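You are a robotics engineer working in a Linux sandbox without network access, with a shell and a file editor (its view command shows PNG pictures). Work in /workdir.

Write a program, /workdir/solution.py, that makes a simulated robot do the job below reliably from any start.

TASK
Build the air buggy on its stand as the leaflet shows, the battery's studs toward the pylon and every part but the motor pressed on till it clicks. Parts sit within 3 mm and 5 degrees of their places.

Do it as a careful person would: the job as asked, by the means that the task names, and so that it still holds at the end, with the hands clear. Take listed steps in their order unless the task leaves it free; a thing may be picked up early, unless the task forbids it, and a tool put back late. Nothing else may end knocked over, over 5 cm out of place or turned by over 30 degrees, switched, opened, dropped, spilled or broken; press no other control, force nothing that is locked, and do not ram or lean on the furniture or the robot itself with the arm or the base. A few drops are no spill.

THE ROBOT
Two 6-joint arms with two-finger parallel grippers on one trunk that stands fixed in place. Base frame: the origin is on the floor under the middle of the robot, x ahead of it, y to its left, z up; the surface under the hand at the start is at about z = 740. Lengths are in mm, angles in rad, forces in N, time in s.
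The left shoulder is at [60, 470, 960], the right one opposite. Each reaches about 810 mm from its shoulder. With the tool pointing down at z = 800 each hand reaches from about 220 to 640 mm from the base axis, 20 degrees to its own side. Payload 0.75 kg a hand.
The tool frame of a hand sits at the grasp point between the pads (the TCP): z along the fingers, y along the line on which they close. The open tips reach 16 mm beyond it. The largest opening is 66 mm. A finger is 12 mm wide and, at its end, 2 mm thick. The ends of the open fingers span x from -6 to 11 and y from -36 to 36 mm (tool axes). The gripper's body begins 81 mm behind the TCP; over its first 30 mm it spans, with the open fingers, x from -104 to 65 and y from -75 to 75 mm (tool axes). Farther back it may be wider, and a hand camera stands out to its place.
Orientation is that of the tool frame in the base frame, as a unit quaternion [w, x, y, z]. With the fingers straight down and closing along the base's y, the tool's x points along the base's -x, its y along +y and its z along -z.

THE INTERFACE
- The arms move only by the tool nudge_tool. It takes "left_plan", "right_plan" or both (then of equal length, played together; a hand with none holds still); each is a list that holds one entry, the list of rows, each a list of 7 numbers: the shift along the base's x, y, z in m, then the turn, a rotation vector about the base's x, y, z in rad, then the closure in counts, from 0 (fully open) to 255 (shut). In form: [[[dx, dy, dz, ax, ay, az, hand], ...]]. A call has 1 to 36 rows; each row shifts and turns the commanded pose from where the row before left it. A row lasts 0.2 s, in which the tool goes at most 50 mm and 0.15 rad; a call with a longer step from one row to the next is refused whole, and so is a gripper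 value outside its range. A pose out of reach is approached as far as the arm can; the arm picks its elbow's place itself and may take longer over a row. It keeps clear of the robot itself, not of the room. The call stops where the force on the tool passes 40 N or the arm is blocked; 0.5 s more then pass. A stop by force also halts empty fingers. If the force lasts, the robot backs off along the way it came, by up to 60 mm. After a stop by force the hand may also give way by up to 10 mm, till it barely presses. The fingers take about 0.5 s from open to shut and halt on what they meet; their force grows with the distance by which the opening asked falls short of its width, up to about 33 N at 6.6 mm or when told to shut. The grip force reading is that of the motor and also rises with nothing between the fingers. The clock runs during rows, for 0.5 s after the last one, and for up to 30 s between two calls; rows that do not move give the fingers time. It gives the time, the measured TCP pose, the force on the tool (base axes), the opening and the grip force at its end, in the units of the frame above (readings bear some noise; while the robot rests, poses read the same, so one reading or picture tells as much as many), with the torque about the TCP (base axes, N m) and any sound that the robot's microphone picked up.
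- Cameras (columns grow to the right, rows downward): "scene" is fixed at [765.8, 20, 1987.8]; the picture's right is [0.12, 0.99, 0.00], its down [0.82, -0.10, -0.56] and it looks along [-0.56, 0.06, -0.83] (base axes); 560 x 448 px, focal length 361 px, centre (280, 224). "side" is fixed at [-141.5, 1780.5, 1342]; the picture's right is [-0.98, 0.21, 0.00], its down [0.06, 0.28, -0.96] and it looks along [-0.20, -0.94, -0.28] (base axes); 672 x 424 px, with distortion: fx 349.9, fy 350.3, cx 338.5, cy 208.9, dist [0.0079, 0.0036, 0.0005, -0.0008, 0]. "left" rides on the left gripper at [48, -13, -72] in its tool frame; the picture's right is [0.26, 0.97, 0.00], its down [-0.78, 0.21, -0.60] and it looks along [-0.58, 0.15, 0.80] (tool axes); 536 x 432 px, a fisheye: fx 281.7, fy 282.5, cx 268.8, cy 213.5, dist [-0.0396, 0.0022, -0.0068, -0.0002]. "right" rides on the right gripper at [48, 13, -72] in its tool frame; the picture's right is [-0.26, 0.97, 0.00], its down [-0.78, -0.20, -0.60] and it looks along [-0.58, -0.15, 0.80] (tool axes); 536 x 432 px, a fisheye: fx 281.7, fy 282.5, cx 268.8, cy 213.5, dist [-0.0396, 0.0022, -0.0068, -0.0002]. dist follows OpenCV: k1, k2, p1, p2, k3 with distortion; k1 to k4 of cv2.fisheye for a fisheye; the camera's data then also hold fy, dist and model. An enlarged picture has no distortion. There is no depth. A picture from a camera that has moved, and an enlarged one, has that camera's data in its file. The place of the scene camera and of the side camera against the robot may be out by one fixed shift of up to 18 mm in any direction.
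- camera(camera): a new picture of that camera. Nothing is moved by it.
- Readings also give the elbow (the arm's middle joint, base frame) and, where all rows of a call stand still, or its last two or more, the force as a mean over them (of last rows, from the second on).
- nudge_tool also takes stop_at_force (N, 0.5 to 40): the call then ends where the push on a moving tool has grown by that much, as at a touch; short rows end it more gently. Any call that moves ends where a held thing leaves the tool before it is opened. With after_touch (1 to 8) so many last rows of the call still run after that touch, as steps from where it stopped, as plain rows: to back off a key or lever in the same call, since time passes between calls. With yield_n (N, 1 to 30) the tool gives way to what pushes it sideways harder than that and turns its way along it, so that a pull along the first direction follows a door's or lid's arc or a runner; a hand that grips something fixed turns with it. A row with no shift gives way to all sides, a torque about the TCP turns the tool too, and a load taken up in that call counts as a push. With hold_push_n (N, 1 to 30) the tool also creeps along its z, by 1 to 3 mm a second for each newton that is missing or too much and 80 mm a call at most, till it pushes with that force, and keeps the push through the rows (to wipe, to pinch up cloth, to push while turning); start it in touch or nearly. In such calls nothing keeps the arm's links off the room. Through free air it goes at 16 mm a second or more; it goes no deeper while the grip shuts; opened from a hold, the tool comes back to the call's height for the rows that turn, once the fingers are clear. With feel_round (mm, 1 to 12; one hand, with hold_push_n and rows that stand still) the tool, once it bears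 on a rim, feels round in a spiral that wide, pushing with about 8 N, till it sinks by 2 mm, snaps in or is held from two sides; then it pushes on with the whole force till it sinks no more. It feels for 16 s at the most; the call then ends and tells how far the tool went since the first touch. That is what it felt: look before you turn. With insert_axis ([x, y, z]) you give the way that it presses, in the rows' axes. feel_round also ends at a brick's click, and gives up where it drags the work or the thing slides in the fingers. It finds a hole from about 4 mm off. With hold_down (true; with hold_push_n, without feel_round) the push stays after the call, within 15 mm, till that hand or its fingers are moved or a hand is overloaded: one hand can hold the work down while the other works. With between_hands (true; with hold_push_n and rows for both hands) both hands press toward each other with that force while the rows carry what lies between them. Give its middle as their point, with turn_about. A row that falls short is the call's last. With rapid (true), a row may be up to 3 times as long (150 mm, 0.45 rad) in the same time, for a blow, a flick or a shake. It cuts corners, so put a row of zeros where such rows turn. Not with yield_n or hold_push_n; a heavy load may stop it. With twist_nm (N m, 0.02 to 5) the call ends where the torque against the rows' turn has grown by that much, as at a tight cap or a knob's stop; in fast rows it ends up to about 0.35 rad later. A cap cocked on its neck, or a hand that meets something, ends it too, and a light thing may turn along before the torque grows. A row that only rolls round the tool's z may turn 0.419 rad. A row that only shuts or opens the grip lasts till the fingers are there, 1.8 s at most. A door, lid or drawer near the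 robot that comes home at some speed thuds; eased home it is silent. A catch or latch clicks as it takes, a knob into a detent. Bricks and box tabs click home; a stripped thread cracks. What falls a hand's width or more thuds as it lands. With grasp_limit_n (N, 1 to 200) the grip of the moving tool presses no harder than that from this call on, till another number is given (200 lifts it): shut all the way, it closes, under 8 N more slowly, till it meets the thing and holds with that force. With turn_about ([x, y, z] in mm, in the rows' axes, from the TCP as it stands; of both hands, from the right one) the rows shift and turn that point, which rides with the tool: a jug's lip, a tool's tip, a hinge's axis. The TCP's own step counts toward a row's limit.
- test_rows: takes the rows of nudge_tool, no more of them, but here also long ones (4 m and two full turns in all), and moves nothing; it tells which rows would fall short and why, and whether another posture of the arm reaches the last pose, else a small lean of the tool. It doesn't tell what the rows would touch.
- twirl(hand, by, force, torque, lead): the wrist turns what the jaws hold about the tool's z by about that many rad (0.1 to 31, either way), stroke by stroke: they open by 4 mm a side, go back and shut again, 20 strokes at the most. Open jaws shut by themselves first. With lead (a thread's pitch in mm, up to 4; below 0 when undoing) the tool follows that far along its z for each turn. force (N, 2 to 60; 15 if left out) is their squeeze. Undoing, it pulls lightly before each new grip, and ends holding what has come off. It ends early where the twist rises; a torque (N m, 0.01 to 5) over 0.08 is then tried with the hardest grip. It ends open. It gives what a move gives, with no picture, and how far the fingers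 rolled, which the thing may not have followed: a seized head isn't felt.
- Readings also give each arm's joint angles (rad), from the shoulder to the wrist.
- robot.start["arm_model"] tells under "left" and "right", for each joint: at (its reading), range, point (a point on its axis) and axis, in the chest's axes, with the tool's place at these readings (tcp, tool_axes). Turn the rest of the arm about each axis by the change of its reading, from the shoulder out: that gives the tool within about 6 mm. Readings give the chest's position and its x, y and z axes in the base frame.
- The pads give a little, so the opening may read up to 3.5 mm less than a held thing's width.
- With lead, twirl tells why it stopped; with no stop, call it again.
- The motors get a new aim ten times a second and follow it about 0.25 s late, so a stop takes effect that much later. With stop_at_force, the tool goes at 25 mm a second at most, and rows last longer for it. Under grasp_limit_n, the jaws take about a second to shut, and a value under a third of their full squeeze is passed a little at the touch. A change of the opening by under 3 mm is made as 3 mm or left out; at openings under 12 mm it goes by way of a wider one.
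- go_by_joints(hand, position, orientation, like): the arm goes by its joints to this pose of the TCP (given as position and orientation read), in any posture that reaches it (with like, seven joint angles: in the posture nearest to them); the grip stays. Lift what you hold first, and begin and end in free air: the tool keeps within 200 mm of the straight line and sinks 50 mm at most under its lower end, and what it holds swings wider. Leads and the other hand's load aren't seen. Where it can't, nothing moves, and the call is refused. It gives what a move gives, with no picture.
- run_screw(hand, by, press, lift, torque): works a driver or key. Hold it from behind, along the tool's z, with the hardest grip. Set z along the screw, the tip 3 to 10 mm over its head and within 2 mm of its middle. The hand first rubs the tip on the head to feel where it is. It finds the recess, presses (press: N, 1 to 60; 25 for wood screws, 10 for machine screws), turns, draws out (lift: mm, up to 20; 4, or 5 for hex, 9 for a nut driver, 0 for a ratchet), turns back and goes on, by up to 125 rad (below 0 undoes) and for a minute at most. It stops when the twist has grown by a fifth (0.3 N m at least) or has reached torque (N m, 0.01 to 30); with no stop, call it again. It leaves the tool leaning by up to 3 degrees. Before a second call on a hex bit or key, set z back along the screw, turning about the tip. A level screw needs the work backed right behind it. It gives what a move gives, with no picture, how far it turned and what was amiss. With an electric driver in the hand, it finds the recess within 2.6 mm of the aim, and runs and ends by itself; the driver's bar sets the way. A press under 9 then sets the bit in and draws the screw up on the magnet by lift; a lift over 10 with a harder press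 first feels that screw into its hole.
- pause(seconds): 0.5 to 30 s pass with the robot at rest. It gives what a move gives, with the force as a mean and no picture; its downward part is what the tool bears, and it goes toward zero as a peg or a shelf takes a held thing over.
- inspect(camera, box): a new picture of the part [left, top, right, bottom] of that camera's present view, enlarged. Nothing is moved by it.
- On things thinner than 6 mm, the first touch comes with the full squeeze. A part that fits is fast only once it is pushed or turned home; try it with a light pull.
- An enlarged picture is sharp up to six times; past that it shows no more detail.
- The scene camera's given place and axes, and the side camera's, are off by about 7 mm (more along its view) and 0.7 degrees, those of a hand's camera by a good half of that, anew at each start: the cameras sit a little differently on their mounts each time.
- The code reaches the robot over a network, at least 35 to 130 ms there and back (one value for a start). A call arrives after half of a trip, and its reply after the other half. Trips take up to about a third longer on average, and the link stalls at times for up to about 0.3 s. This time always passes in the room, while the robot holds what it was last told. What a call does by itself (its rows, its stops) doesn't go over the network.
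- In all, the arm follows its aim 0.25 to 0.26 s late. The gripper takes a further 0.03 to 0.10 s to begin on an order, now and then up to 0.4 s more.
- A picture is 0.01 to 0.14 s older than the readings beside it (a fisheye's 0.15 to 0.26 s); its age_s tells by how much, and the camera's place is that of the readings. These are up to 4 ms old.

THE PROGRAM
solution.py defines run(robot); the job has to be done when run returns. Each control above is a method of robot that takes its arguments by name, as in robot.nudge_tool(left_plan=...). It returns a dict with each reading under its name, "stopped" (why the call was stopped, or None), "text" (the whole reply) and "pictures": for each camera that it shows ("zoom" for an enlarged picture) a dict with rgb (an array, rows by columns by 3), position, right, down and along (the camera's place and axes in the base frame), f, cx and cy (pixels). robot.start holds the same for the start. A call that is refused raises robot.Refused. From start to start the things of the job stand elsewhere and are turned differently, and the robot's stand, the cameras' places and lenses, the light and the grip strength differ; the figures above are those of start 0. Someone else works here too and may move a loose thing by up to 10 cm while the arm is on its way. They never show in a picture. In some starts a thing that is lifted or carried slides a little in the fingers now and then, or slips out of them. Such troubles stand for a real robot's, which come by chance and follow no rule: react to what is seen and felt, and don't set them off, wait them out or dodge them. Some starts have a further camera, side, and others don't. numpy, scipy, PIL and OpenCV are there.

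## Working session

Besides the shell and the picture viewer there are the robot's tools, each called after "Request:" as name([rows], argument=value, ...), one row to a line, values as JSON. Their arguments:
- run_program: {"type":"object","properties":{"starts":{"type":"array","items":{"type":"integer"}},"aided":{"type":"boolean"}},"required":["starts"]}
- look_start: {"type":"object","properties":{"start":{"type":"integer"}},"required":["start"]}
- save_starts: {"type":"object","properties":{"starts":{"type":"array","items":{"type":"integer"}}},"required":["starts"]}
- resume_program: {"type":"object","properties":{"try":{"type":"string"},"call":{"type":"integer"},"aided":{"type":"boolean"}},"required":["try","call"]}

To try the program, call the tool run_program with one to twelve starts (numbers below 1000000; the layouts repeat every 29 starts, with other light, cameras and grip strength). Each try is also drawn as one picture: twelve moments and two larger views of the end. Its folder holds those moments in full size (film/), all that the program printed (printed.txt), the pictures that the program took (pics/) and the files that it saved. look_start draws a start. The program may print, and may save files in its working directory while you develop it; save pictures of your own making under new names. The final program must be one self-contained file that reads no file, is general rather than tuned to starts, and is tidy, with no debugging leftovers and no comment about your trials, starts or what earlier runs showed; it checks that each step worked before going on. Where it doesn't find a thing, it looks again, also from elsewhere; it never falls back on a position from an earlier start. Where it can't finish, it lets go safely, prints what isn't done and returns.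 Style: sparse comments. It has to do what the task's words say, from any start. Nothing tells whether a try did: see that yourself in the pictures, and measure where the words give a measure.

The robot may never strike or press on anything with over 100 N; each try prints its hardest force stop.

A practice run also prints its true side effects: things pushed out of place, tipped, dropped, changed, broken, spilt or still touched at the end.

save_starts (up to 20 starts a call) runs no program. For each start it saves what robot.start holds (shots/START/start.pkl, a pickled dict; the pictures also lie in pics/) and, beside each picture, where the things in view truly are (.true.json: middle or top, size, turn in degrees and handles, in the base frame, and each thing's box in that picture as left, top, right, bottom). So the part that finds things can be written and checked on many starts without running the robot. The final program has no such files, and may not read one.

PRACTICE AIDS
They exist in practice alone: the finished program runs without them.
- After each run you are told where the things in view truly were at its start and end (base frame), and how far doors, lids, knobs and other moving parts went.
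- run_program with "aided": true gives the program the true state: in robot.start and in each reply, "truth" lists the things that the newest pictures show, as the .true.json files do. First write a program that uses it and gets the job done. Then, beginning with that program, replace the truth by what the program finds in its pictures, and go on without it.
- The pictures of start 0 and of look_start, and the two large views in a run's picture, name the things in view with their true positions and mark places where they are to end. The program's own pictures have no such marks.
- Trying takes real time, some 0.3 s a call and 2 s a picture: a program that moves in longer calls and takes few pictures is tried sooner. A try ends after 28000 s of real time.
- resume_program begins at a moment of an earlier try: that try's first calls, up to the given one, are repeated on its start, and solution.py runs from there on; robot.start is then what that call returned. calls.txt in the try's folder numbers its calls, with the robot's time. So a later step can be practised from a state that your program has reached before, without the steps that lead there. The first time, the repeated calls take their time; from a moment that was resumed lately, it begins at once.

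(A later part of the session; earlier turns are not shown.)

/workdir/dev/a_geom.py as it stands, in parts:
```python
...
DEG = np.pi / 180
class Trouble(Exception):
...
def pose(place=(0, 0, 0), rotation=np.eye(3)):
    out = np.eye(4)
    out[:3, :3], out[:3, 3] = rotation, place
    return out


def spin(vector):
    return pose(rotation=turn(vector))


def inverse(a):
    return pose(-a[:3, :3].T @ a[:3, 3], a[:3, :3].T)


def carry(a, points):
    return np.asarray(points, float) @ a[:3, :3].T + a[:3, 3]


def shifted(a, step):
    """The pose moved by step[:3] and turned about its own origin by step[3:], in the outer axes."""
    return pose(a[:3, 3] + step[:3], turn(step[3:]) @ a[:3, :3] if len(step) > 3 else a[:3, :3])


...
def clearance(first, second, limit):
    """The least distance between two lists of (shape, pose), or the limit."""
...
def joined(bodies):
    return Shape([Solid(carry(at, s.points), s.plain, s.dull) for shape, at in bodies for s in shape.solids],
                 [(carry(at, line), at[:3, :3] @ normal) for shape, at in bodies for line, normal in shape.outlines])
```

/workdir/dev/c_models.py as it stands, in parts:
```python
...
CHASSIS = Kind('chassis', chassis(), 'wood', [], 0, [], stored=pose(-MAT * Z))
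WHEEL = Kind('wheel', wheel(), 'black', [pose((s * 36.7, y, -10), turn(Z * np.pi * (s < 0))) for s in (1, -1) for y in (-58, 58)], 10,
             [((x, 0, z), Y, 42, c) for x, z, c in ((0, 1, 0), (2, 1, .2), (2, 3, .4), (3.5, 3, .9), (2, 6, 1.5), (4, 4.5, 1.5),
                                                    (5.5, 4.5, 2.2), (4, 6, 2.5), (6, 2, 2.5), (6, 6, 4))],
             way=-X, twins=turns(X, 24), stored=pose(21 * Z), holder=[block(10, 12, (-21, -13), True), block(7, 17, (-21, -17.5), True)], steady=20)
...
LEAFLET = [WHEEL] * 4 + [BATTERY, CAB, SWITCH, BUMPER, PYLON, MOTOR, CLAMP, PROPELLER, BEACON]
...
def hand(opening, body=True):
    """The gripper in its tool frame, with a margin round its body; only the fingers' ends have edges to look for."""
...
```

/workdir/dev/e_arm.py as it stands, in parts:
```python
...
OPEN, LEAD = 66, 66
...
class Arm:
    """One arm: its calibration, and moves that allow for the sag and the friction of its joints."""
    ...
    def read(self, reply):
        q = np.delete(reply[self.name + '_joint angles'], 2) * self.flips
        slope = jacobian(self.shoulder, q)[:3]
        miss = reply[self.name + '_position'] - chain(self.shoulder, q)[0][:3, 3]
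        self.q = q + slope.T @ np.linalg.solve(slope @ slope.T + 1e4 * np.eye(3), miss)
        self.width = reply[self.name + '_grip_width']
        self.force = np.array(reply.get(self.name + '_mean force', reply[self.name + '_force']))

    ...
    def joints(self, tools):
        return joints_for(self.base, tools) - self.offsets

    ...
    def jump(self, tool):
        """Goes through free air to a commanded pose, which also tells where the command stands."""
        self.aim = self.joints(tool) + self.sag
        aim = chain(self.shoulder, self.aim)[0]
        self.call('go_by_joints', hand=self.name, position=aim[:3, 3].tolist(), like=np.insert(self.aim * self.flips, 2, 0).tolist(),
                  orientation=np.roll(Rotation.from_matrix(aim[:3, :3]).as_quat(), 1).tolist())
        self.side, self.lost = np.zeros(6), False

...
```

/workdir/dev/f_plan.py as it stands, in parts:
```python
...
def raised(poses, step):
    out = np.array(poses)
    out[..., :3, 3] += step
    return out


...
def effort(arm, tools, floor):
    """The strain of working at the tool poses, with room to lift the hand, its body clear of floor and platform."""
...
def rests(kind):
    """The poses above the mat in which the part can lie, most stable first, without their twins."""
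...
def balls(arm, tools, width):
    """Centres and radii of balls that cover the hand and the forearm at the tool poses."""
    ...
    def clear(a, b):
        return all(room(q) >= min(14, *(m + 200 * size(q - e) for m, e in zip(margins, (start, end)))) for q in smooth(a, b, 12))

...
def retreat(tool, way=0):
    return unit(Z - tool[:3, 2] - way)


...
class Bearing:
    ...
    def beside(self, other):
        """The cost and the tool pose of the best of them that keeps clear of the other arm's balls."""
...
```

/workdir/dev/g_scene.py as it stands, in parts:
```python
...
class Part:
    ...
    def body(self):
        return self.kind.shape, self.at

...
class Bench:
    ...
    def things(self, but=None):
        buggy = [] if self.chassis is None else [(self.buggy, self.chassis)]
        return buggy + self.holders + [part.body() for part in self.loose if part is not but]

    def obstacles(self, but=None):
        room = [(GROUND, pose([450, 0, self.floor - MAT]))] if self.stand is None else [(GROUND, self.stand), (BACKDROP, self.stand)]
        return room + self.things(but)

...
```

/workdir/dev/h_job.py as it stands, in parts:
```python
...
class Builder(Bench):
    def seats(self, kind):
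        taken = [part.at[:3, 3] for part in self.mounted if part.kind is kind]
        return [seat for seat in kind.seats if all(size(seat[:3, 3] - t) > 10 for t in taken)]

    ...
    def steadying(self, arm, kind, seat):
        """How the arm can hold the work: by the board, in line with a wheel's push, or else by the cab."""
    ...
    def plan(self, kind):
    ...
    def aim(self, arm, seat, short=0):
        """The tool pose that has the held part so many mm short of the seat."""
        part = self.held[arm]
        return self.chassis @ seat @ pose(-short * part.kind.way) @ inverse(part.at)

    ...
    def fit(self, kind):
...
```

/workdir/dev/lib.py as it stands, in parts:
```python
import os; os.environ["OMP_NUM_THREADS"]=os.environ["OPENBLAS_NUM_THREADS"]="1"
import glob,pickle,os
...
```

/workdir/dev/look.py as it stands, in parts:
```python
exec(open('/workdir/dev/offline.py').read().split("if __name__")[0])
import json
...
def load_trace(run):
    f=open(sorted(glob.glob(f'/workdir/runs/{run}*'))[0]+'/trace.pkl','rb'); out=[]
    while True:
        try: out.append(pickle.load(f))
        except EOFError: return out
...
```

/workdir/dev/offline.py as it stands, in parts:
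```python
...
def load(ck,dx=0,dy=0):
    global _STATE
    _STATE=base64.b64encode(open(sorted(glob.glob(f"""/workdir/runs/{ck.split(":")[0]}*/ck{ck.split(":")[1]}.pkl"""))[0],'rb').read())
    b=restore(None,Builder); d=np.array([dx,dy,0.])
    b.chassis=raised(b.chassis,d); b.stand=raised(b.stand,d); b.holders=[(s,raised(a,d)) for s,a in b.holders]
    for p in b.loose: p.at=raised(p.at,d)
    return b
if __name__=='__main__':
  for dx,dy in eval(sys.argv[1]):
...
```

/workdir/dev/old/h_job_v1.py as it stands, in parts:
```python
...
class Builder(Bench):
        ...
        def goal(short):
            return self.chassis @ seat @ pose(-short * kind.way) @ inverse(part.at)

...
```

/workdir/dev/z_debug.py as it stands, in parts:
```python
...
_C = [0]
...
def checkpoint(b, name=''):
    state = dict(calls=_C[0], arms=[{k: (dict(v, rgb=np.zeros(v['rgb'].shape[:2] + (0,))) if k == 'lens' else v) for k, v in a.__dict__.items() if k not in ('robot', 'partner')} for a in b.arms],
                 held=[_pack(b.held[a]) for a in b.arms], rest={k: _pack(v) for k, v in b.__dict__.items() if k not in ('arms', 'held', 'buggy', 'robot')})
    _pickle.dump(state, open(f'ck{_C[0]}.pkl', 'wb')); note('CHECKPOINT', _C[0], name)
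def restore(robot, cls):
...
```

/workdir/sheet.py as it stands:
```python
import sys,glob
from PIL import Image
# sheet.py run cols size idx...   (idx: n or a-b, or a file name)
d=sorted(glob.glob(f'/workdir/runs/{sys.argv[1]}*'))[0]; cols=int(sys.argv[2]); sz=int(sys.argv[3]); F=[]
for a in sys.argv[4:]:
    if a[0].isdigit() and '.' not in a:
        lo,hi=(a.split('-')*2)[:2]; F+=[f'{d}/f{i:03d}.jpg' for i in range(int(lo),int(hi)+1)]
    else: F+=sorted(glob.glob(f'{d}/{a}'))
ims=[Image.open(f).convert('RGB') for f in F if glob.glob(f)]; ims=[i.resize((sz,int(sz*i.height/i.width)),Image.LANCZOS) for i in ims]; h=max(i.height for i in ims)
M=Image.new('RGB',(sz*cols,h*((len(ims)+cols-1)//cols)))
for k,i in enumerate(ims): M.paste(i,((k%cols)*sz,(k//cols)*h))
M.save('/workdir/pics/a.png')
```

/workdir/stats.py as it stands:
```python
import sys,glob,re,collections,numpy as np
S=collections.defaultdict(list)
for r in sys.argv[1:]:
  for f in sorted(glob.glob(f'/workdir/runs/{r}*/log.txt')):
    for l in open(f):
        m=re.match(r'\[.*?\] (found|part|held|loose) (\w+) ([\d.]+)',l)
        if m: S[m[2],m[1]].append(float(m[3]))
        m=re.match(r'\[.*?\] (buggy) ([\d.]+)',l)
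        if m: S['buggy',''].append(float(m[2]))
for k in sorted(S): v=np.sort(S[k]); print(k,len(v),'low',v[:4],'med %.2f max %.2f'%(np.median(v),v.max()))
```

```bash
cd /workdir; ./lg 031_start6 'hub|found|height|left \[|right \[|plan' 150 | tail -n 75
```

```text
[215 p51 252s] in 6.84 [-0. 0.11 -0.26] [0.02 -0.03 0.17] [8.5 3.7 -2.]
[216 p51 253s] bear 4 6.57 [-0. 0.08 -0.69] [-0. 0.06 0.04] [10.5 2.2 -1.5]
[217 p51 254s] bear 7 6.31 [-0.01 0.14 -0.93] [0.19 0.33 -0.18] [9.6 0.1 -1.4]
[218 p51 255s] bear 10 2.56 [-0.01 -0.14 -0.83] [0.36 -0.05 -0.72] [10.8 -1.8 -1.2]
[219 p51 256s] bear 13 -0.36 [-0.01 -0.6 -1.04] [0.56 -0.2 -0.76] [15.6 0.2 -0.6]
[220 p51 258s] TEXT heard: snap
[220 p51 258s] bear 16 -2.10 [-0.01 0.3 -1.13] [0.73 0.13 -0.46] [15.5 -3.5 -3.4]
[221 p51 260s] seated 1 -1.16 [-0.01 -0.16 -1.39] [0.13 0.01 0.36] [3.7 2.3 -1.3]
[223 p52 262s] buggy 0.81 [-0.25 0.11 0.17 -0.21 -0.23 -0.32]
[225 p53 264s] part wheel 0.75 [0.04 0.15 -0.08 0.03 0.13 0.09]
[225 p53 264s] home [-0.27 -0.11 0.82 0.09 0.44 0.28]
[231 p53 274s] CHECKPOINT 231 wheel
[231 p53 278s] chain [('left', (1.0), np.int64(42), ([466., -19., 785.]))] 257
[237 p54 284s] part wheel 0.79 [0.49 -0.44 -0.3 -0.04 -0.14 0.16]
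[250 p54 288s] shut 40.50 42 [0.22 0.23 1.05 -0.03 -0.16 -0.02]
[254 p55 292s] part wheel 0.82 [-0.5 0. 0.54 -0. -0.48 -0.32]
[254 p55 293s] chain [('left', (1.0), (41.5), ([466., -19., 785.]))] 5
[257 p56 299s] buggy 0.76 [-0.72 0.43 -0.11 -0.11 0.01 -0.41]
[259 p57 301s] part wheel 0.77 [-0.04 0.06 0.02 -0.01 0.01 0.]
[270 p57 318s] steady right 0.00 [-0.41 -0.79 -0.32 0.11 -0.05 0.07] [-1.8 -4. 24.1]
[272 p58 322s] buggy 0.79 [-0.36 0.47 -0.07 -0.11 -0.04 -0.38]
[274 p59 325s] part wheel 0.73 [-0.01 0. 0.01 -0.01 -0.01 -0.02]
[275 p59 326s] in 12.60 [-0.01 -0.82 1.27] [-0.04 -0.29 -0.34] [6.5 -5.8 -1.5]
[276 p59 327s] in 11.85 [-0.02 -1.48 1.24] [-0.25 -0.1 -0.16] [7.2 -5.3 -2.6]
[277 p59 328s] in 11.56 [-0.02 -1.5 1.14] [-0.33 -0. -0.07] [5. -2.9 -2.9]
[278 p59 330s] in 10.75 [0.01 1.06 -0.55] [0.24 0.09 -0.02] [2.5 -2.1 -1.2]
[279 p59 331s] in 10.04 [0. -0.26 1.37] [-0.09 0.08 0.1] [5.1 -3.7 -2.5]
[280 p59 332s] in 9.53 [-0.01 -0.76 1.37] [-0.15 0. 0.11] [8. -5.6 -2.4]
[281 p59 333s] in 8.77 [-0.01 -0.82 1.03] [-0.03 -0.26 -0.06] [6.8 -4.5 -2.5]
[282 p59 334s] in 7.78 [-0.01 -1.2 1.17] [-0.11 -0.32 -0.24] [8.5 -6.4 -2.2]
[283 p59 335s] in 7.68 [-0.01 -1.17 1.16] [-0.08 -0.34 -0.41] [7.8 -4.6 -2.3]
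[284 p59 337s] in 7.18 [-0.02 -1.54 1.] [-0.21 -0.3 -0.17] [4.7 -1.8 -3.1]
[285 p59 338s] in 6.80 [-0.01 -1.29 0.89] [-0.05 -0.15 -0.31] [8. -4.2 -2.3]
[286 p59 339s] bear 4 6.31 [-0.01 -1.19 0.56] [0.07 -0.07 -0.52] [6. -1.7 -0.4]
[287 p59 340s] bear 7 5.91 [-0.02 -1.32 0.18] [-0.03 0.06 -0.41] [11. -0.5 -1.]
[288 p59 342s] bear 10 1.13 [0.02 1.09 0.05] [-0.11 0.17 0.28] [9.5 3.5 0.5]
[289 p59 343s] bear 13 -0.52 [0.01 0.89 -0.02] [-0.25 -0.03 -0.25] [13.1 2.6 0.2]
[290 p59 345s] bear 16 -0.93 [0.01 0.42 0.] [-0.35 0.06 -0.08] [17.7 0.5 -0.3]
[291 p59 349s] TEXT heard: snap
[291 p59 349s] bear 18 -2.39 [-0.01 -0.79 -0.18] [-0.25 -0.25 -0.44] [17.8 -0.1 0.]
[292 p59 351s] seated 1 -1.60 [-0.01 -0.58 0.28] [0.02 -0.32 -0.69] [3. -3.7 -1.7]
[294 p60 353s] buggy 0.79 [-0.24 0.52 -0.08 -0.14 0.31 0.98]
[296 p61 356s] part wheel 0.65 [-0.27 0.78 0.62 0.02 0.28 0.35]
[296 p61 356s] home [-0.51 0.88 0.67 0.13 0.14 -0.42]
[302 p61 366s] CHECKPOINT 302 wheel
[302 p61 370s] chain [('left', (1.0), np.int64(42), ([391., -18., 785.]))] 359
[308 p62 376s] part wheel 0.71 [0.29 -0.37 -0.21 -0.07 -0.09 -0.01]
[314 p62 378s] shut 40.50 42 [0.39 0.31 0.73 -0.02 -0.14 0.04]
[318 p63 383s] part wheel 0.68 [0.29 -0.34 -10.15 -0.11 0.21 0.02]
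[318 p63 383s] chain [('left', (1.0), (35.3), ([391., -18., 785.]))] 5
[322 p64 390s] buggy 0.84 [-0.65 0.54 0.23 -0.09 0.12 0.83]
[324 p65 391s] part wheel 0.70 [0.49 -0.83 -0.94 0.07 0.12 -0.07]
[333 p65 402s] steady right 30.00 [-2. -1.5 0.08 -0.52 -0.17 0.63] [0.8 -0.1 23.]
[335 p66 405s] buggy 0.83 [-0.35 0.58 0.26 -0.08 0.07 0.83]
[337 p67 407s] part wheel 0.67 [0.05 -0.01 -0.03 0.03 -0.14 0.12]
[338 p67 408s] in 11.75 [-0.01 -0.52 -1.87] [0.19 0.12 -0.12] [0.6 -2.2 4.7]
[339 p67 409s] TEXT stopped in row 1 (left hand): the held thing left the tool; the commanded pose is now the measured one
[340 p67 409s] seated 0 9.02 [-0.03 0.01 -4.3] [0.28 0.19 -0.01] [-0.1 -0.5 -2.4]
[344 p67 411s] TROUBLE the wheel did not go home
[346 p67 419s] chain [('left', (1.0), np.int64(42), ([392., -18., 785.]))] 215
[355 p68 429s] part wheel 0.70 [0.05 -0.48 -0.26 -0.02 -0.38 -0.04]
[361 p68 432s] shut 40.50 42 [0.73 -0.25 0.86 -0.16 -0.02 0.03]
[365 p69 436s] part wheel 0.70 [-0.48 0.49 0.27 0.15 -0.09 -0.13]
[365 p69 437s] chain [('left', (0.0), (41.5), ([392., -18., 785.]))] 5
[369 p70 444s] buggy 0.84 [-0.37 0.47 0.06 -0.05 0.07 0.82]
[371 p71 446s] part wheel 0.65 [-0.04 -0.04 0.06 0.02 -0.05 -0.07]
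[384 p71 469s] steady right 30.00 [-1.11 -1.24 0.36 -0.3 -0.51 0.75] [-4.9 -6.5 26.9]
[386 p72 472s] buggy 0.69 [0.1 0.51 0.15 -0.24 -0.01 0.47]
[388 p73 475s] part wheel 0.42 [3.07 -0.03 -0.42 -0.13 5.84 -7.38]
[388 p73 475s] TROUBLE the wheel is not in the fingers as it should be
[394 p73 485s] chain [('left', (46.0), (41.5), ([392., -18., 785.]))] 5
[399 p74 493s] buggy 0.79 [-0.45 0.34 0.34 -0.11 0.04 -1.43]
[401 p75 495s] part wheel 0.42 [3. -0.04 -0.41 -0.02 6.17 -7.15]
[401 p75 495s] TROUBLE the wheel is not in the fingers as it should be
[405 p75 498s] GAVE UP the wheel is not in the fingers as it should be
```

```bash
cd /workdir; ./lg 031_start5 'plan|height' 150 | grep -A14 'CHECKPOINT 359'; ./lg 031_start14 'plan|height' 150 | grep -A10 'CHECKPOINT 322';  ./lg 031_start14 'plan|height| in |bear' 150 | grep -A16 'CHECKPOINT 179'; grep -h hub runs/031*/log.txt | awk '{print $5,$8,$9,$10}' | awk '$4=="False"{printf "%s %.2f %.2f\n",$1,$2,($3<0?-$3:$3)}' > /tmp/hub.txt; python - <<'E'
import numpy as np
a=np.loadtxt('/tmp/hub.txt'); 
import collections
H,_,_=np.histogram2d(a[:,2],a[:,1],[np.arange(0,1.01,.1),np.arange(0,1.01,.05)]); print(H.astype(int))
E
```

```text
[359 p73 512s] CHECKPOINT 359 wheel
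[359 p73 525s] chain [('right', (30.0), np.int64(42), ([469., -68., 791.]))] 438
[365 p74 533s] part wheel 0.81 [0.76 -0.74 0.8 -0.06 -0.48 -0.18]
[365 p74 533s] hub -1.00 173.14 208.66 0.83 -0.24 False
[365 p74 539s] chain [('right', (30.0), np.int64(42), ([469., -68., 791.]))] 315
[369 p75 544s] part wheel 0.72 [-0.88 -0.2 0.11 -0.04 0.37 0.27]
[369 p75 544s] hub -1.00 160.28 163.38 0.98 -0.22 False
[369 p75 558s] chain [('right', (30.0), np.int64(42), ([469., -68., 791.]))] 451
[373 p76 563s] part wheel 0.78 [0.83 0.02 0.07 -0.05 -0.29 -0.14]
[373 p76 563s] hub -1.00 183.19 219.95 0.83 -0.23 False
[373 p76 571s] chain [('right', (30.0), np.int64(42), ([469., -68., 791.]))] 310
[377 p77 575s] part wheel 0.72 [-0.83 -0.03 0.05 -0.12 0.25 0.2]
[377 p77 575s] hub -1.00 159.69 162.52 0.98 -0.22 False
[377 p77 588s] chain [('right', (30.0), np.int64(42), ([469., -68., 791.]))] 457
[381 p78 593s] part wheel 0.77 [0.84 -0.02 0.16 0.17 -0.21 -0.26]
[322 p67 402s] CHECKPOINT 322 wheel
[322 p67 412s] chain [('left', (15.0), np.int64(42), ([394., 134., 787.]))] 579
[328 p68 418s] part wheel 0.80 [0.51 -0.11 0.04 0.02 -0.7 -0.07]
[328 p68 418s] hub -1.00 189.57 226.98 0.84 -0.29 False
[328 p68 423s] chain [('left', (15.0), np.int64(42), ([394., 134., 787.]))] 567
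[332 p69 426s] part wheel 0.69 [-0.53 -0.28 0.64 0. 0.45 0.06]
[332 p69 426s] hub -1.00 190.99 194.52 0.98 -0.27 False
[332 p69 433s] chain [('left', (15.0), np.int64(42), ([394., 134., 787.]))] 587
[336 p70 438s] part wheel 0.82 [0.49 0.38 -0.71 -0.01 -0.42 -0.05]
[336 p70 438s] hub -1.00 192.74 228.45 0.84 -0.27 False
[336 p70 446s] chain [('left', (15.0), np.int64(42), ([394., 134., 787.]))] 567
[179 p48 211s] CHECKPOINT 179 wheel
[179 p48 213s] chain [('left', (11.0), np.int64(42), ([468., 135., 786.]))] 147
[183 p49 216s] part wheel 0.82 [0.51 -0.37 -0.08 -0.25 -0.09 0.13]
[183 p49 216s] hub -1.00 203.82 233.40 0.87 -0.15 False
[198 p49 221s] shut 40.70 42 [-0.18 0.47 0.3 0.16 0.24 -0.16]
[202 p50 225s] part wheel 0.82 [0.06 -0.49 1.06 -0.01 -0.43 0.07]
[202 p50 225s] hub -1.00 180.81 213.19 0.85 -0.20 False
[202 p50 225s] chain [('left', (10.0), (41.7), ([394., 135., 786.]))] 17
[206 p51 231s] buggy 0.81 [-0.51 -0.47 0.41 -0.12 0.14 -0.21]
[208 p52 232s] part wheel 0.79 [-0.06 -0.03 0.07 0.14 0.03 -0.02]
[208 p52 232s] hub 1.00 109.58 211.53 0.52 0.20 False
[208 p52 232s] chain [('left', (46.0), (41.7), ([467., 135., 786.]))] 9
[211 p53 237s] buggy 0.84 [0.27 0.13 -0.01 -0.02 0.21 -0.06]
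[213 p54 238s] part wheel 0.81 [-0.01 -0.02 -0.12 0.14 -0.01 -0.01]
[213 p54 238s] hub -1.00 90.13 143.79 0.63 -0.20 False
[222 p54 251s] steady right 30.00 [-0.34 -0.88 0.23 -0.31 -0.3 0.5] [-0.4 -4.2 26.8]
[224 p55 252s] buggy 0.82 [0.17 0.48 0.16 0.04 0.24 -0.13]
[[ 0  0  0  0  0  0  1  1  0  0  1  0  1  1  1  1  4  5  8  4]
 [ 0  0  0  0  0  0  0  0  0  0  2  3  2  6  9  5 12  8  5 14]
 [ 0  0  0  0  0  0  0  0  1  3 11  4  2  7  4 11 51 12  2 58]
 [ 0  0  0  0  0  0  1  2  8  4  2  4  3  4  0  1  0  3  1 26]
 [ 0  0  1  1  1  4  2  0  2  1  1  0  0  0  0  0  0  0  6 15]
 [ 0  0  0  1  0  0  1  1  0  0  0  0  0  0  0  0  1  0  7  4]
 [ 0  0  0  1  1  1  2  0  2  0  0  0  0  0  0  0  0  0  0  0]
 [ 0  0  0  1  0  1  0  0  0  0  0  0  0  0  0  0  0  0  1  0]
 [ 0  0  0  0  0  0  0  0  0  0  0  0  0  0  0  0  0  0  4  1]
 [ 0  0  0  0  0  0  0  0  0  0  0  0  0  0  0  0  1  2  3  0]]
```

```bash
cd /workdir/dev; cat > dry.py <<'E'
# dry run of planner+routes with a perfect robot and noisy stubs: python dry.py "[(dx,dy,seed),..]" [first part index] [drop chance]
import os; os.environ["OMP_NUM_THREADS"]=os.environ["OPENBLAS_NUM_THREADS"]="1"
exec(open('/workdir/dev/offline.py').read().split("if __name__")[0])
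import traceback
rng=np.random.default_rng(0); LOG=[]
def note(*a): LOG.append(a)
def noise(s,t): return shifted(pose(),np.r_[rng.normal(size=3)*s,rng.normal(size=3)*t*DEG])
def _follow(self,path):
    self.q=path[-1].copy(); self.aim=self.q+self.sag
def _settle(self,goal,*a,**k): self.q=self.joints(goal@noise(.4,.2)); assert not np.isnan(self.q).any(); return True
def _grip(self,width):
    B=self.bench; self.closure=0; self.width=min(width,OPEN)
    if width==0 and B.taking: self.width=B.taking-1.3; B.taking=0
Arm.follow=_follow; Arm.settle=_settle; Arm.grip=_grip; Arm.send=lambda s,a:None; Arm.bear=lambda *a,**k:None
Arm.jump=lambda s,t:_follow(s,[s.joints(t)])
class Dry(Builder):
    taking=0; chance=0
    def pick(self,part,arm,tool,width,*a):
        self.taking=width
        try: Builder.pick(self,part,arm,tool,width,*a)
        finally: self.taking=0
    def see_loose(self,arm,part): part.at=part.at@noise(.1,.1); return True
    def see_held(self,arm,*a):
        p=self.held[arm]
        if rng.random()<self.chance:
            self.held[arm]=None; arm.width=0; here=carry(arm.tool@p.at,p.kind.shape.middle); R=rests(p.kind)
            for k in range(300):
                p.at=raised(spin(Z*rng.uniform(0,7))@R[rng.integers(len(R))],np.r_[here[:2]+rng.normal(size=2)*(20+k/4),self.floor])
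                if clearance([p.body()],self.things(),1)>0: break
            self.loose.append(p); note('DROP',p.kind.name,(inverse(self.stand)@p.at)[:2,3].round(),p.at[2,:3].round(1)); raise Trouble('dropped')
        if not getattr(p,'noised',None) is p.at: p.at=p.noised=p.at@noise(.45,.4)
        return True
    def see_buggy(self,*a): self.chassis=self.stand@noise(.3,0)@spin(Z*rng.normal()*.8*DEG)
    def push_home(self,arm,seat): arm.q=arm.joints(self.aim(arm,seat)); return True
    def check_seat(self,*a): return True
    def search(self,*a): pass
    def hub_known(self,*a): pass
def make(dx,dy,seed,first=0):
    global rng
    rng=np.random.default_rng(seed); b=load('030_start4:169',dx,dy-50); b.__class__=Dry
    for a in b.arms: a.bench=b; a.jump(a.home); a.offsets=rng.normal(size=6)*[.015,.005,.008,.04,.025,.04]; a.jump(a.home); a.width=OPEN
    for p in b.loose:
        if p.kind is WHEEL and rng.random()<.5: p.at=p.at@spin(Z*np.pi)
    for kind in LEAFLET[:first]:
        p=next(p for p in b.loose if p.kind is kind); b.loose.remove(p); p.at=b.seats(kind)[0]; b.mounted.append(p)
    b.buggy=joined([(CHASSIS.shape, pose())] + [p.body() for p in b.mounted]); return b
def brief():
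    out=[]
    for a in LOG:
        if a[0]=='do': out.append(a[1])
        elif a[0] in('TROUBLE','DROP'): out.append('<'+' '.join(map(str,a))+'>')
    LOG.clear(); return ' '.join(out)
if __name__=='__main__':
  first,last=eval(sys.argv[2]) if len(sys.argv)>2 else (0,13)
  for dx,dy,seed in eval(sys.argv[1]):
    b=make(dx,dy,seed,first); b.chance=float(sys.argv[3]) if len(sys.argv)>3 else 0; t=time.time(); out=[]
    for kind in LEAFLET[first:last]:
        try: b.fit(kind); out.append(kind.name[:3]+':'+brief())
        except Exception as e:
            out.append(kind.name[:3]+':'+brief()+f' FAIL {e!r}')
            if not isinstance(e,Trouble): traceback.print_exc()
            checkpoint(b); os.replace(f'ck{_C[0]}.pkl',f'/tmp/fail_{dx}_{dy}_{seed}.pkl'); break
    print((dx,dy,seed),f'{time.time()-t:.0f}s',' | '.join(out),flush=True)
E
cat > /tmp/t5.py <<'E'
exec(open('/workdir/dev/look.py').read())
b=load('031_start2:172'); T=load_trace('031_start2'); arm=b.arms[1]
part,arm,tool,width,place,seated=b.plan(WHEEL)
way=place[:3,:3]@WHEEL.way
grip=inverse(part.at)@tool
def info(t,width):
    H=b.steadying(arm.partner,WHEEL,place)
    print('effort',effort(arm,t[None],b.floor),'q',arm.joints(t),'crowd',[clearance([(hand(width+2.5), raised(t, back * retreat(t, way)))], b.obstacles(part), 8) for back in (0,12)],'lever',abs(np.cross(t[:3, 3] - arm.base, way)[2]),'help',H.beside(balls(arm,t,width+8))[0])
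info(place@grip,42)
for k in range(8):
    n=shifted(pose(),np.r_[np.random.normal(size=3)*.8,np.random.normal(size=3)*.4*DEG])
    print(n[:3,3],end=' '); info(place@n@grip,41.5)
print(grip)
E
python /tmp/t5.py
```

```text
    chain [('right', np.float64(32.0), np.int64(42), array([ 467., -181.,  785.]))] 965
    plan wheel 1.6966093716521538
effort [0.54] q [ 0.25  0.75  1.55  1.07  1.08 -0.38] crowd [np.float64(-17.402827061965667), np.float64(-12.236192026859044)] lever 274.40218589246655 help 0.4632764200734965
[ 0.11 -1.03  0.65] effort [0.53] q [ 0.25  0.75  1.55  1.07  1.08 -0.36] crowd [np.float64(-16.532830664872495), np.float64(-11.70322572482327)] lever 273.2656558011514 help 0.4632764200734965
[-0.44  0.59 -0.39] effort [0.55] q [ 0.25  0.75  1.55  1.08  1.08 -0.39] crowd [np.float64(-17.619324324800772), np.float64(-12.88555580859736)] lever 275.03836881943926 help 0.4632764200734965
[-1.08 -0.91  1.39] effort [0.53] q [ 0.25  0.74  1.57  1.08  1.07 -0.38] crowd [np.float64(-14.524067509855954), np.float64(-11.214151443276052)] lever 273.13993330057315 help 0.4632764200734965
[ 0.53 -0.31 -0.39] effort [0.55] q [ 0.25  0.75  1.56  1.08  1.08 -0.38] crowd [np.float64(-17.159874112545186), np.float64(-12.896397410983525)] lever 274.07883877118235 help 0.4632764200734965
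[-1.7   1.93 -0.19] effort [0.53] q [ 0.26  0.74  1.56  1.07  1.07 -0.38] crowd [np.float64(-15.380420405709305), np.float64(-12.339628768086797)] lever 276.37504166869456 help 0.4632764200734965
[-0.77  0.92 -0.05] effort [0.55] q [ 0.25  0.75  1.55  1.08  1.09 -0.39] crowd [np.float64(-17.957227242898234), np.float64(-13.112242752440324)] lever 275.2729069315872 help 0.4632764200734965
[-0.57 -0.97  0.7 ] effort [0.54] q [ 0.25  0.75  1.56  1.08  1.09 -0.39] crowd [np.float64(-17.067299415232586), np.float64(-12.22840228817418)] lever 273.27816587677574 help 0.4632764200734965
[ 0.78 -0.56  1.12] effort [0.54] q [ 0.25  0.75  1.55  1.07  1.09 -0.38] crowd [np.float64(-18.53087930561658), np.float64(-11.459022223946917)] lever 273.59427643486697 help 0.4632764200734965
[[-0.98  0.   -0.17  7.7 ]
 [-0.09  0.87  0.49 -7.6 ]
 [ 0.15  0.5  -0.85 13.16]
 [ 0.    0.    0.    1.  ]]
```

```bash
cd /workdir/dev; python - <<'E'
s=open('/tmp/t5.py').read()
s=s.replace("grip=inverse(part.at)@tool\n","grip=inverse(part.at)@tool\ngrip=min((t@grip for t in WHEEL.twins),key=lambda g:abs(g[1,2]))\ngrip=grip if grip[2,2]<0 else spin(X*np.pi)@grip\n").replace("range(8)","range(5)")
open('/tmp/t5.py','w').write(s)
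E
python /tmp/t5.py
```

```text
    chain [('right', np.float64(32.0), np.int64(42), array([ 467., -181.,  785.]))] 965
    plan wheel 1.6966093716521538
effort [0.07] q [0.43 0.74 1.35 0.46 1.14 0.29] crowd [np.float64(3.5440502546480843), 8] lever 281.2097736451052 help 0.4632764200734965
[-0.45  0.59 -0.8 ] effort [0.07] q [0.44 0.74 1.34 0.44 1.15 0.3 ] crowd [np.float64(2.8924650758341706), 8] lever 282.24630628112715 help 0.4632764200734965
[0.84 0.11 0.11] effort [0.07] q [0.43 0.75 1.33 0.46 1.16 0.29] crowd [np.float64(3.6847785719441717), 8] lever 281.3447754725062 help 0.4632764200734965
[ 0.47 -1.04 -0.12] effort [0.08] q [0.42 0.74 1.35 0.48 1.15 0.28] crowd [np.float64(4.73024536953157), 8] lever 279.93017020107175 help 0.4632764200734965
[-0.12  0.06 -1.31] effort [0.07] q [0.43 0.74 1.36 0.46 1.13 0.28] crowd [np.float64(3.331466658335941), 8] lever 281.596829857162 help 0.4632764200734965
[-0.92  0.82  1.61] effort [0.07] q [0.43 0.73 1.36 0.46 1.14 0.28] crowd [np.float64(3.3153780989472423), 8] lever 281.5741111684656 help 0.4632764200734965
[[-0.98  0.   -0.17  7.7 ]
 [-0.    1.   -0.    0.  ]
 [ 0.17  0.   -0.98 15.19]
 [ 0.    0.    0.    1.  ]]
```

```bash
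cd /workdir; ./lg 031_start2 'plan|height|found|shut|down|part|left \[|right \[' 120 | head -22;  ./lg 031_start17 'plan|height|found|shut|down|part|left \[|right \[| in |bear|buggy' 120 | sed -n '7,24p'; ./lg 031_start8 'plan|height|found|shut|down|left \[|right \[| in |bear|buggy' 120 | grep -A12 'CHECKPOINT 290'
```

```text
[129 p27 151s] [430.19 -123.32 795.55] [0.06 0.3 0.34]
[137 p28 159s] hub 1.00 162.84 167.22 0.97 0.19 False
[139 p29 163s] hub 1.00 106.44 174.59 0.61 0.17 False
[141 p30 166s] hub -1.00 65.53 160.84 0.41 -0.39 False
[143 p31 168s] hub -1.00 129.38 134.28 0.96 -0.42 False
[172 p44 210s] missing []
[172 p44 210s] CHECKPOINT 172 wheel
[172 p44 227s] chain [('right', (32.0), np.int64(42), ([467., -181., 785.]))] 965
[175 p45 231s] hub -1.00 168.01 195.36 0.86 -0.15 False
[187 p46 239s] hub -1.00 174.04 201.87 0.86 -0.23 False
[187 p46 249s] chain [('right', (32.0), (41.6), ([315., -74., 785.])), ('right', (11.0), (42.0), ([467., -181., 785.]))]
[190 p47 256s] hub 1.00 157.09 181.26 0.87 0.23 False
[199 p47 270s] chain [('right', (11.0), np.int64(42), ([467., -181., 785.]))] 883
[204 p48 275s] hub -1.00 166.69 172.70 0.97 -0.15 False
[214 p49 280s] hub -1.00 170.83 173.65 0.98 -0.23 False
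[214 p49 300s] chain [('right', (11.0), (41.6), ([315., -74., 785.])), ('right', (11.0), (42.0), ([467., -181., 785.]))]
[218 p50 309s] hub 1.00 150.91 153.66 0.98 0.23 False
[227 p50 330s] chain [('right', (11.0), np.int64(42), ([467., -181., 785.]))] 879
[232 p51 335s] hub -1.00 175.58 202.42 0.87 -0.15 False
[242 p52 341s] hub -1.00 169.73 200.88 0.84 -0.23 False
[242 p52 356s] chain [('right', (11.0), (41.6), ([315., -74., 785.])), ('right', (11.0), (42.0), ([467., -181., 785.]))]
[246 p53 364s] hub 1.00 157.12 178.80 0.88 0.23 False
[140 p29 152s] hub 1.00 49.94 52.30 0.95 0.13 False
[152 p35 169s] hub -1.00 107.07 140.14 0.76 -0.04 False
[154 p36 172s] hub -1.00 45.18 58.64 0.77 -0.34 False
[165 p41 187s] hub 1.00 34.55 37.21 0.93 0.52 False
[167 p42 190s] hub -1.00 169.84 173.60 0.98 -0.00 False
[169 p43 193s] hub -1.00 80.18 104.11 0.77 -0.21 False
[171 p44 195s] hub -1.00 87.42 106.92 0.82 -0.00 False
[173 p45 197s] hub -1.00 43.97 120.05 0.37 -0.00 False
[175 p46 199s] hub 1.00 165.73 167.51 0.99 0.08 False
[197 p58 225s] hub -1.00 65.01 92.03 0.71 -0.06 False
[199 p59 227s] hub -1.00 97.59 186.12 0.52 -0.00 False
[201 p60 228s] hub 1.00 105.70 164.49 0.64 0.08 False
[209 p62 233s] hub 1.00 18.43 165.83 0.11 0.45 False
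[211 p63 234s] hub 1.00 47.24 50.65 0.93 0.14 False
[213 p64 236s] hub -1.00 16.16 18.91 0.85 0.01 False
[215 p65 238s] hub -1.00 33.43 50.74 0.66 -0.15 False
[217 p66 240s] hub -1.00 149.88 227.42 0.66 -0.02 False
[219 p67 242s] hub -1.00 42.17 128.14 0.33 -0.02 False
[290 p57 398s] CHECKPOINT 290 wheel
[290 p57 420s] chain [('right', (33.0), np.int64(42), ([569., -70., 787.]))] 505
[297 p58 430s] part wheel 0.87 [1. -0.64 -0.32 0.02 -0.04 0.2]
[297 p58 430s] hub -1.00 19.46 96.69 0.20 -0.64 False
[314 p59 438s] part wheel 0.83 [-0.1 -2.25 2.17 -0.95 0.01 -0.38]
[314 p59 438s] hub -1.00 19.39 104.46 0.19 -0.76 False
[314 p59 466s] chain [('right', (33.0), (42.0), ([417., -78., 787.])), ('right', (11.0), (42.0), ([495., -71., 790.]))] 
[317 p60 474s] part wheel 0.84 [-0.04 0. 0.01 -0.05 -0.07 -0.12]
[317 p60 474s] hub -1.00 23.47 83.14 0.28 -0.76 False
[323 p60 509s] chain [('right', (11.0), np.int64(42), ([495., -71., 790.]))] 957
[328 p61 516s] part wheel 0.77 [-0.12 0.19 -0.46 -0.04 -0.34 0.15]
[328 p61 516s] hub 1.00 214.05 219.74 0.97 0.40 False
[341 p62 524s] part wheel 0.81 [-0.1 0.19 1.24 0.19 -0.07 0.02]
```

```bash
cd /workdir; ./lg 031_start17 'plan|height|shut|down|part|left \[|right \[| in |bear|buggy|hub' 120 | sed -n '1,18p'; python sheet.py 031_start17 6 260 27 28 34 35 40 41 42 43 44 45 57 58 59 61 62 67 68 69
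```

```text
[122 p23 132s] [484.72 -124.26 795.26] [-0.04 0.19 0.16]
[130 p24 140s] found wheel 0.82 [388.17 51.88 784.76] [-0.06 0.54 -0.1]
[132 p25 141s] found wheel 0.76 [388.18 127.62 784.67] [-0.92 0.03 -179.99]
[134 p26 144s] found wheel 0.76 [450.06 127.86 784.44] [-0.74 -0.04 -179.98]
[142 p30 155s] found cab 0.83 [553.73 90.32 762.93] [-0.08 0.05 0.04]
[177 p47 202s] found battery 0.79 [430.8 -294.25 762.8] [0.16 -1.07 0.13]
[179 p50 206s] found switch 0.92 [369.66 -289.57 775.78] [-0.01 -0.03 0.04]
[181 p52 207s] found beacon 0.79 [439.84 -374.12 774.48] [-1.1 0.35 149.56]
[183 p53 210s] found motor 0.78 [505.24 -283.86 778.23] [-0.2 1.2 0.12]
[185 p54 213s] found bumper 0.90 [374.99 -364.3 763.3] [0.13 0.63 90.04]
[189 p56 218s] found clamp 0.81 [504.64 -363.79 764.03] [-0.28 -0.45 0.26]
[191 p57 221s] found propeller 0.85 [574.37 -363.48 776.04] [52.23 91.01 90.69]
[221 p68 244s] found pylon 0.75 [575.92 -289.51 762.67] [0.05 -0.35 -179.92]
[229 p70 249s] missing ['wheel']
[229 p70 249s] CHECKPOINT 229 wheel
[229 p70 255s] chain [('right', (32.0), np.int64(42), ([522., -182., 785.]))] 799
[243 p72 277s] chain [('right', (32.0), (41.6), ([369., -75., 785.])), ('right', (11.0), (42.0), ([522., -182., 785.]))]
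[247 p73 286s] chain [('right', (11.0), (41.6), ([522., -182., 785.]))] 14
```

View /workdir/pics/a.png

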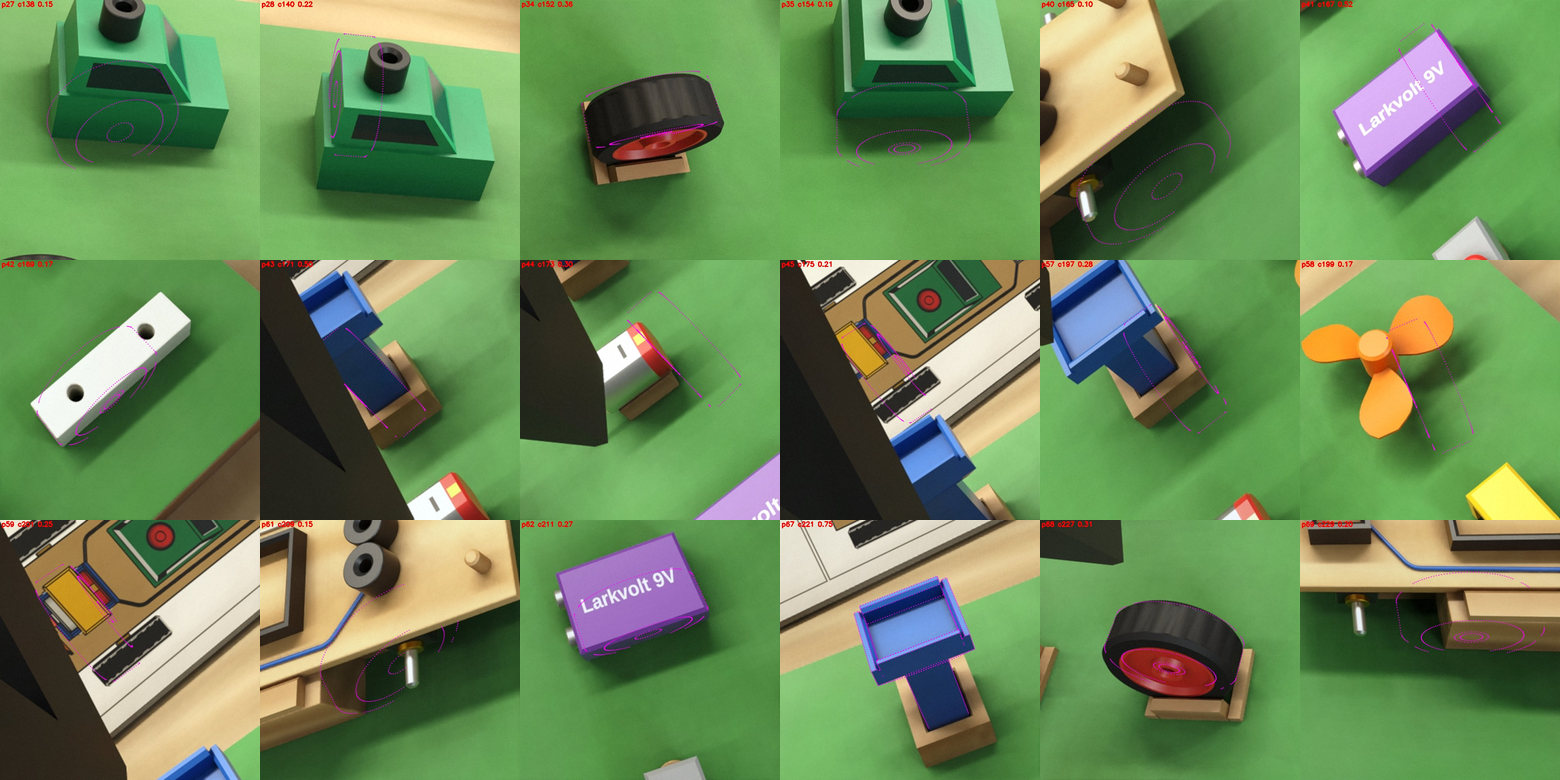

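```bash
cd /workdir; cat > odd.py <<'E'
import sys,glob,re,numpy as np
for r in sys.argv[1:]:
  for f in sorted(glob.glob(f'/workdir/runs/{r}*/log.txt')):
    out=[]
    for l in open(f):
        l=re.sub(r' +',' ',l.strip()); m=re.match(r'\[(\d+) p(\d+) \d+s\] (.*)',l)
        if not m: continue
        t=m[3]; V=[np.array(v.split(),float) for v in re.findall(r'\[([-\d. e+]+)\]',t)]
        bad=('TROUBLE' in t or 'GAVE' in t or 'lost' in t or (t.startswith('TEXT') and t!='TEXT heard: snap') or (t.startswith('missing') and '[]' not in t)
             or t.startswith(('part','held','loose')) and (np.linalg.norm(V[0][:3])>2.6 or np.linalg.norm(V[0][3:])>4 or float(t.split()[2])<.55)
             or t.startswith('buggy') and (np.linalg.norm(V[0][:3])>2.5 or np.linalg.norm(V[0][3:])>2.5 or float(t.split()[1])<.5)
             or t.startswith('home') and (np.linalg.norm(V[0][:3])>1.8 or np.linalg.norm(V[0][3:])>3))
        if bad: out.append(f'{m[1]}/p{m[2]} '+t.replace('[ ','[')[:110])
    print('==',f.split('/')[-2],len(out)); 
    for o in out[:int(__import__('os').environ.get('N',12))]: print('  ',o)
E
python odd.py 031_start1/ 031_start1 031_start3 031_start7 031_start20 031_start8 2>&1 | awk '/==/{p=($2!~/start14|start17/)} p'; python stats.py 031 | cut -c1-90
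```

```text
== 031_start1 0
== 031_start10 2
   732/p118 part pylon 0.72 [0.32 -0.31 -3.41 -0.29 -0.32 0.72]
   874/p142 part propeller 0.77 [0.25 0.36 0.3 2.28 -4.79 10.08]
== 031_start13 2
   810/p138 part propeller 0.73 [0.11 0.46 0.48 1.29 -1.85 6.39]
   813/p139 part propeller 0.80 [0.34 0.5 -0.07 -0.73 0.94 10.85]
== 031_start3 1
   688/p114 part pylon 0.86 [0.28 -1.07 -4.47 -1.4 -0.32 -0.33]
== 031_start7 18
   364/p66 buggy 0.41 [0.07 0.38 0.09 0.66 -0.11 0.35]
   364/p66 TROUBLE the buggy is not where it was
   367/p66 TEXT heard: pop
   409/p71 buggy 0.47 [-0.88 2.49 0.04 -0.08 -0.15 -0.26]
   411/p72 home [2.23 -1.67 -0.44 -0.45 0.28 1.01]
   453/p76 part wheel 0.77 [3.8 -0.06 -0.07 -0.29 -0.2 0.35]
   503/p82 buggy 0.73 [-0.62 2.71 0.53 -0.34 -1.21 -0.68]
   534/p88 buggy 0.71 [-0.47 2.45 -0.24 -0.18 -0.44 -0.75]
   553/p90 buggy 0.71 [-0.03 2.84 0.02 -0.08 -0.4 -0.35]
   579/p94 buggy 0.77 [-0.41 2.65 0.13 0.1 -0.1 -0.44]
   584/p96 buggy 0.81 [-0.31 2.6 -0.06 0.06 -0.02 -0.38]
   602/p98 buggy 0.77 [-0.65 2.53 0.24 0.19 0.22 -0.42]
== 031_start20 1
   448/p74 buggy 0.72 [0.56 0.09 1.72 -1.81 1.37 1.43]
== 031_start8 6
   282/p56 buggy 0.76 [1.07 0.35 1.97 -1.4 2.13 0.76]
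   314/p59 part wheel 0.83 [-0.1 -2.25 2.17 -0.95 0.01 -0.38]
   348/p64 TROUBLE the left arm finds no free way
   358/p66 TROUBLE the left arm finds no free way
   368/p68 TROUBLE the left arm finds no free way
   372/p68 GAVE UP the left arm finds no free way
('battery', 'found') 12 low [0.79 0.83 0.83 0.84] med 0.88 max 0.91
('battery', 'part') 30 low [0.7  0.71 0.71 0.73] med 0.79 max 0.93
('beacon', 'found') 12 low [0.76 0.77 0.78 0.79] med 0.79 max 0.82
('beacon', 'part') 30 low [0.57 0.6  0.61 0.61] med 0.70 max 0.77
('buggy', '') 290 low [0.41 0.47 0.52 0.52] med 0.76 max 0.88
('bumper', 'found') 12 low [0.88 0.88 0.88 0.89] med 0.90 max 0.92
('bumper', 'part') 30 low [0.73 0.74 0.75 0.75] med 0.79 max 0.92
('cab', 'found') 12 low [0.77 0.79 0.79 0.79] med 0.82 max 0.88
('cab', 'part') 30 low [0.62 0.66 0.69 0.7 ] med 0.81 max 0.89
('clamp', 'found') 12 low [0.77 0.79 0.79 0.8 ] med 0.81 max 0.91
('clamp', 'part') 30 low [0.72 0.73 0.77 0.78] med 0.82 max 0.92
('motor', 'found') 12 low [0.66 0.66 0.66 0.66] med 0.69 max 0.78
('motor', 'part') 32 low [0.56 0.56 0.59 0.6 ] med 0.65 max 0.85
('propeller', 'found') 12 low [0.82 0.85 0.85 0.85] med 0.86 max 0.88
('propeller', 'part') 52 low [0.6  0.65 0.66 0.67] med 0.77 max 0.91
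('pylon', 'found') 12 low [0.67 0.69 0.71 0.72] med 0.75 max 0.82
('pylon', 'part') 32 low [0.58 0.61 0.63 0.66] med 0.78 max 0.93
('switch', 'found') 12 low [0.85 0.85 0.89 0.91] med 0.92 max 0.94
('switch', 'part') 30 low [0.76 0.79 0.8  0.8 ] med 0.85 max 0.92
('wheel', 'found') 47 low [0.75 0.75 0.75 0.76] med 0.81 max 0.85
('wheel', 'part') 352 low [0.42 0.42 0.65 0.65] med 0.78 max 0.91
```

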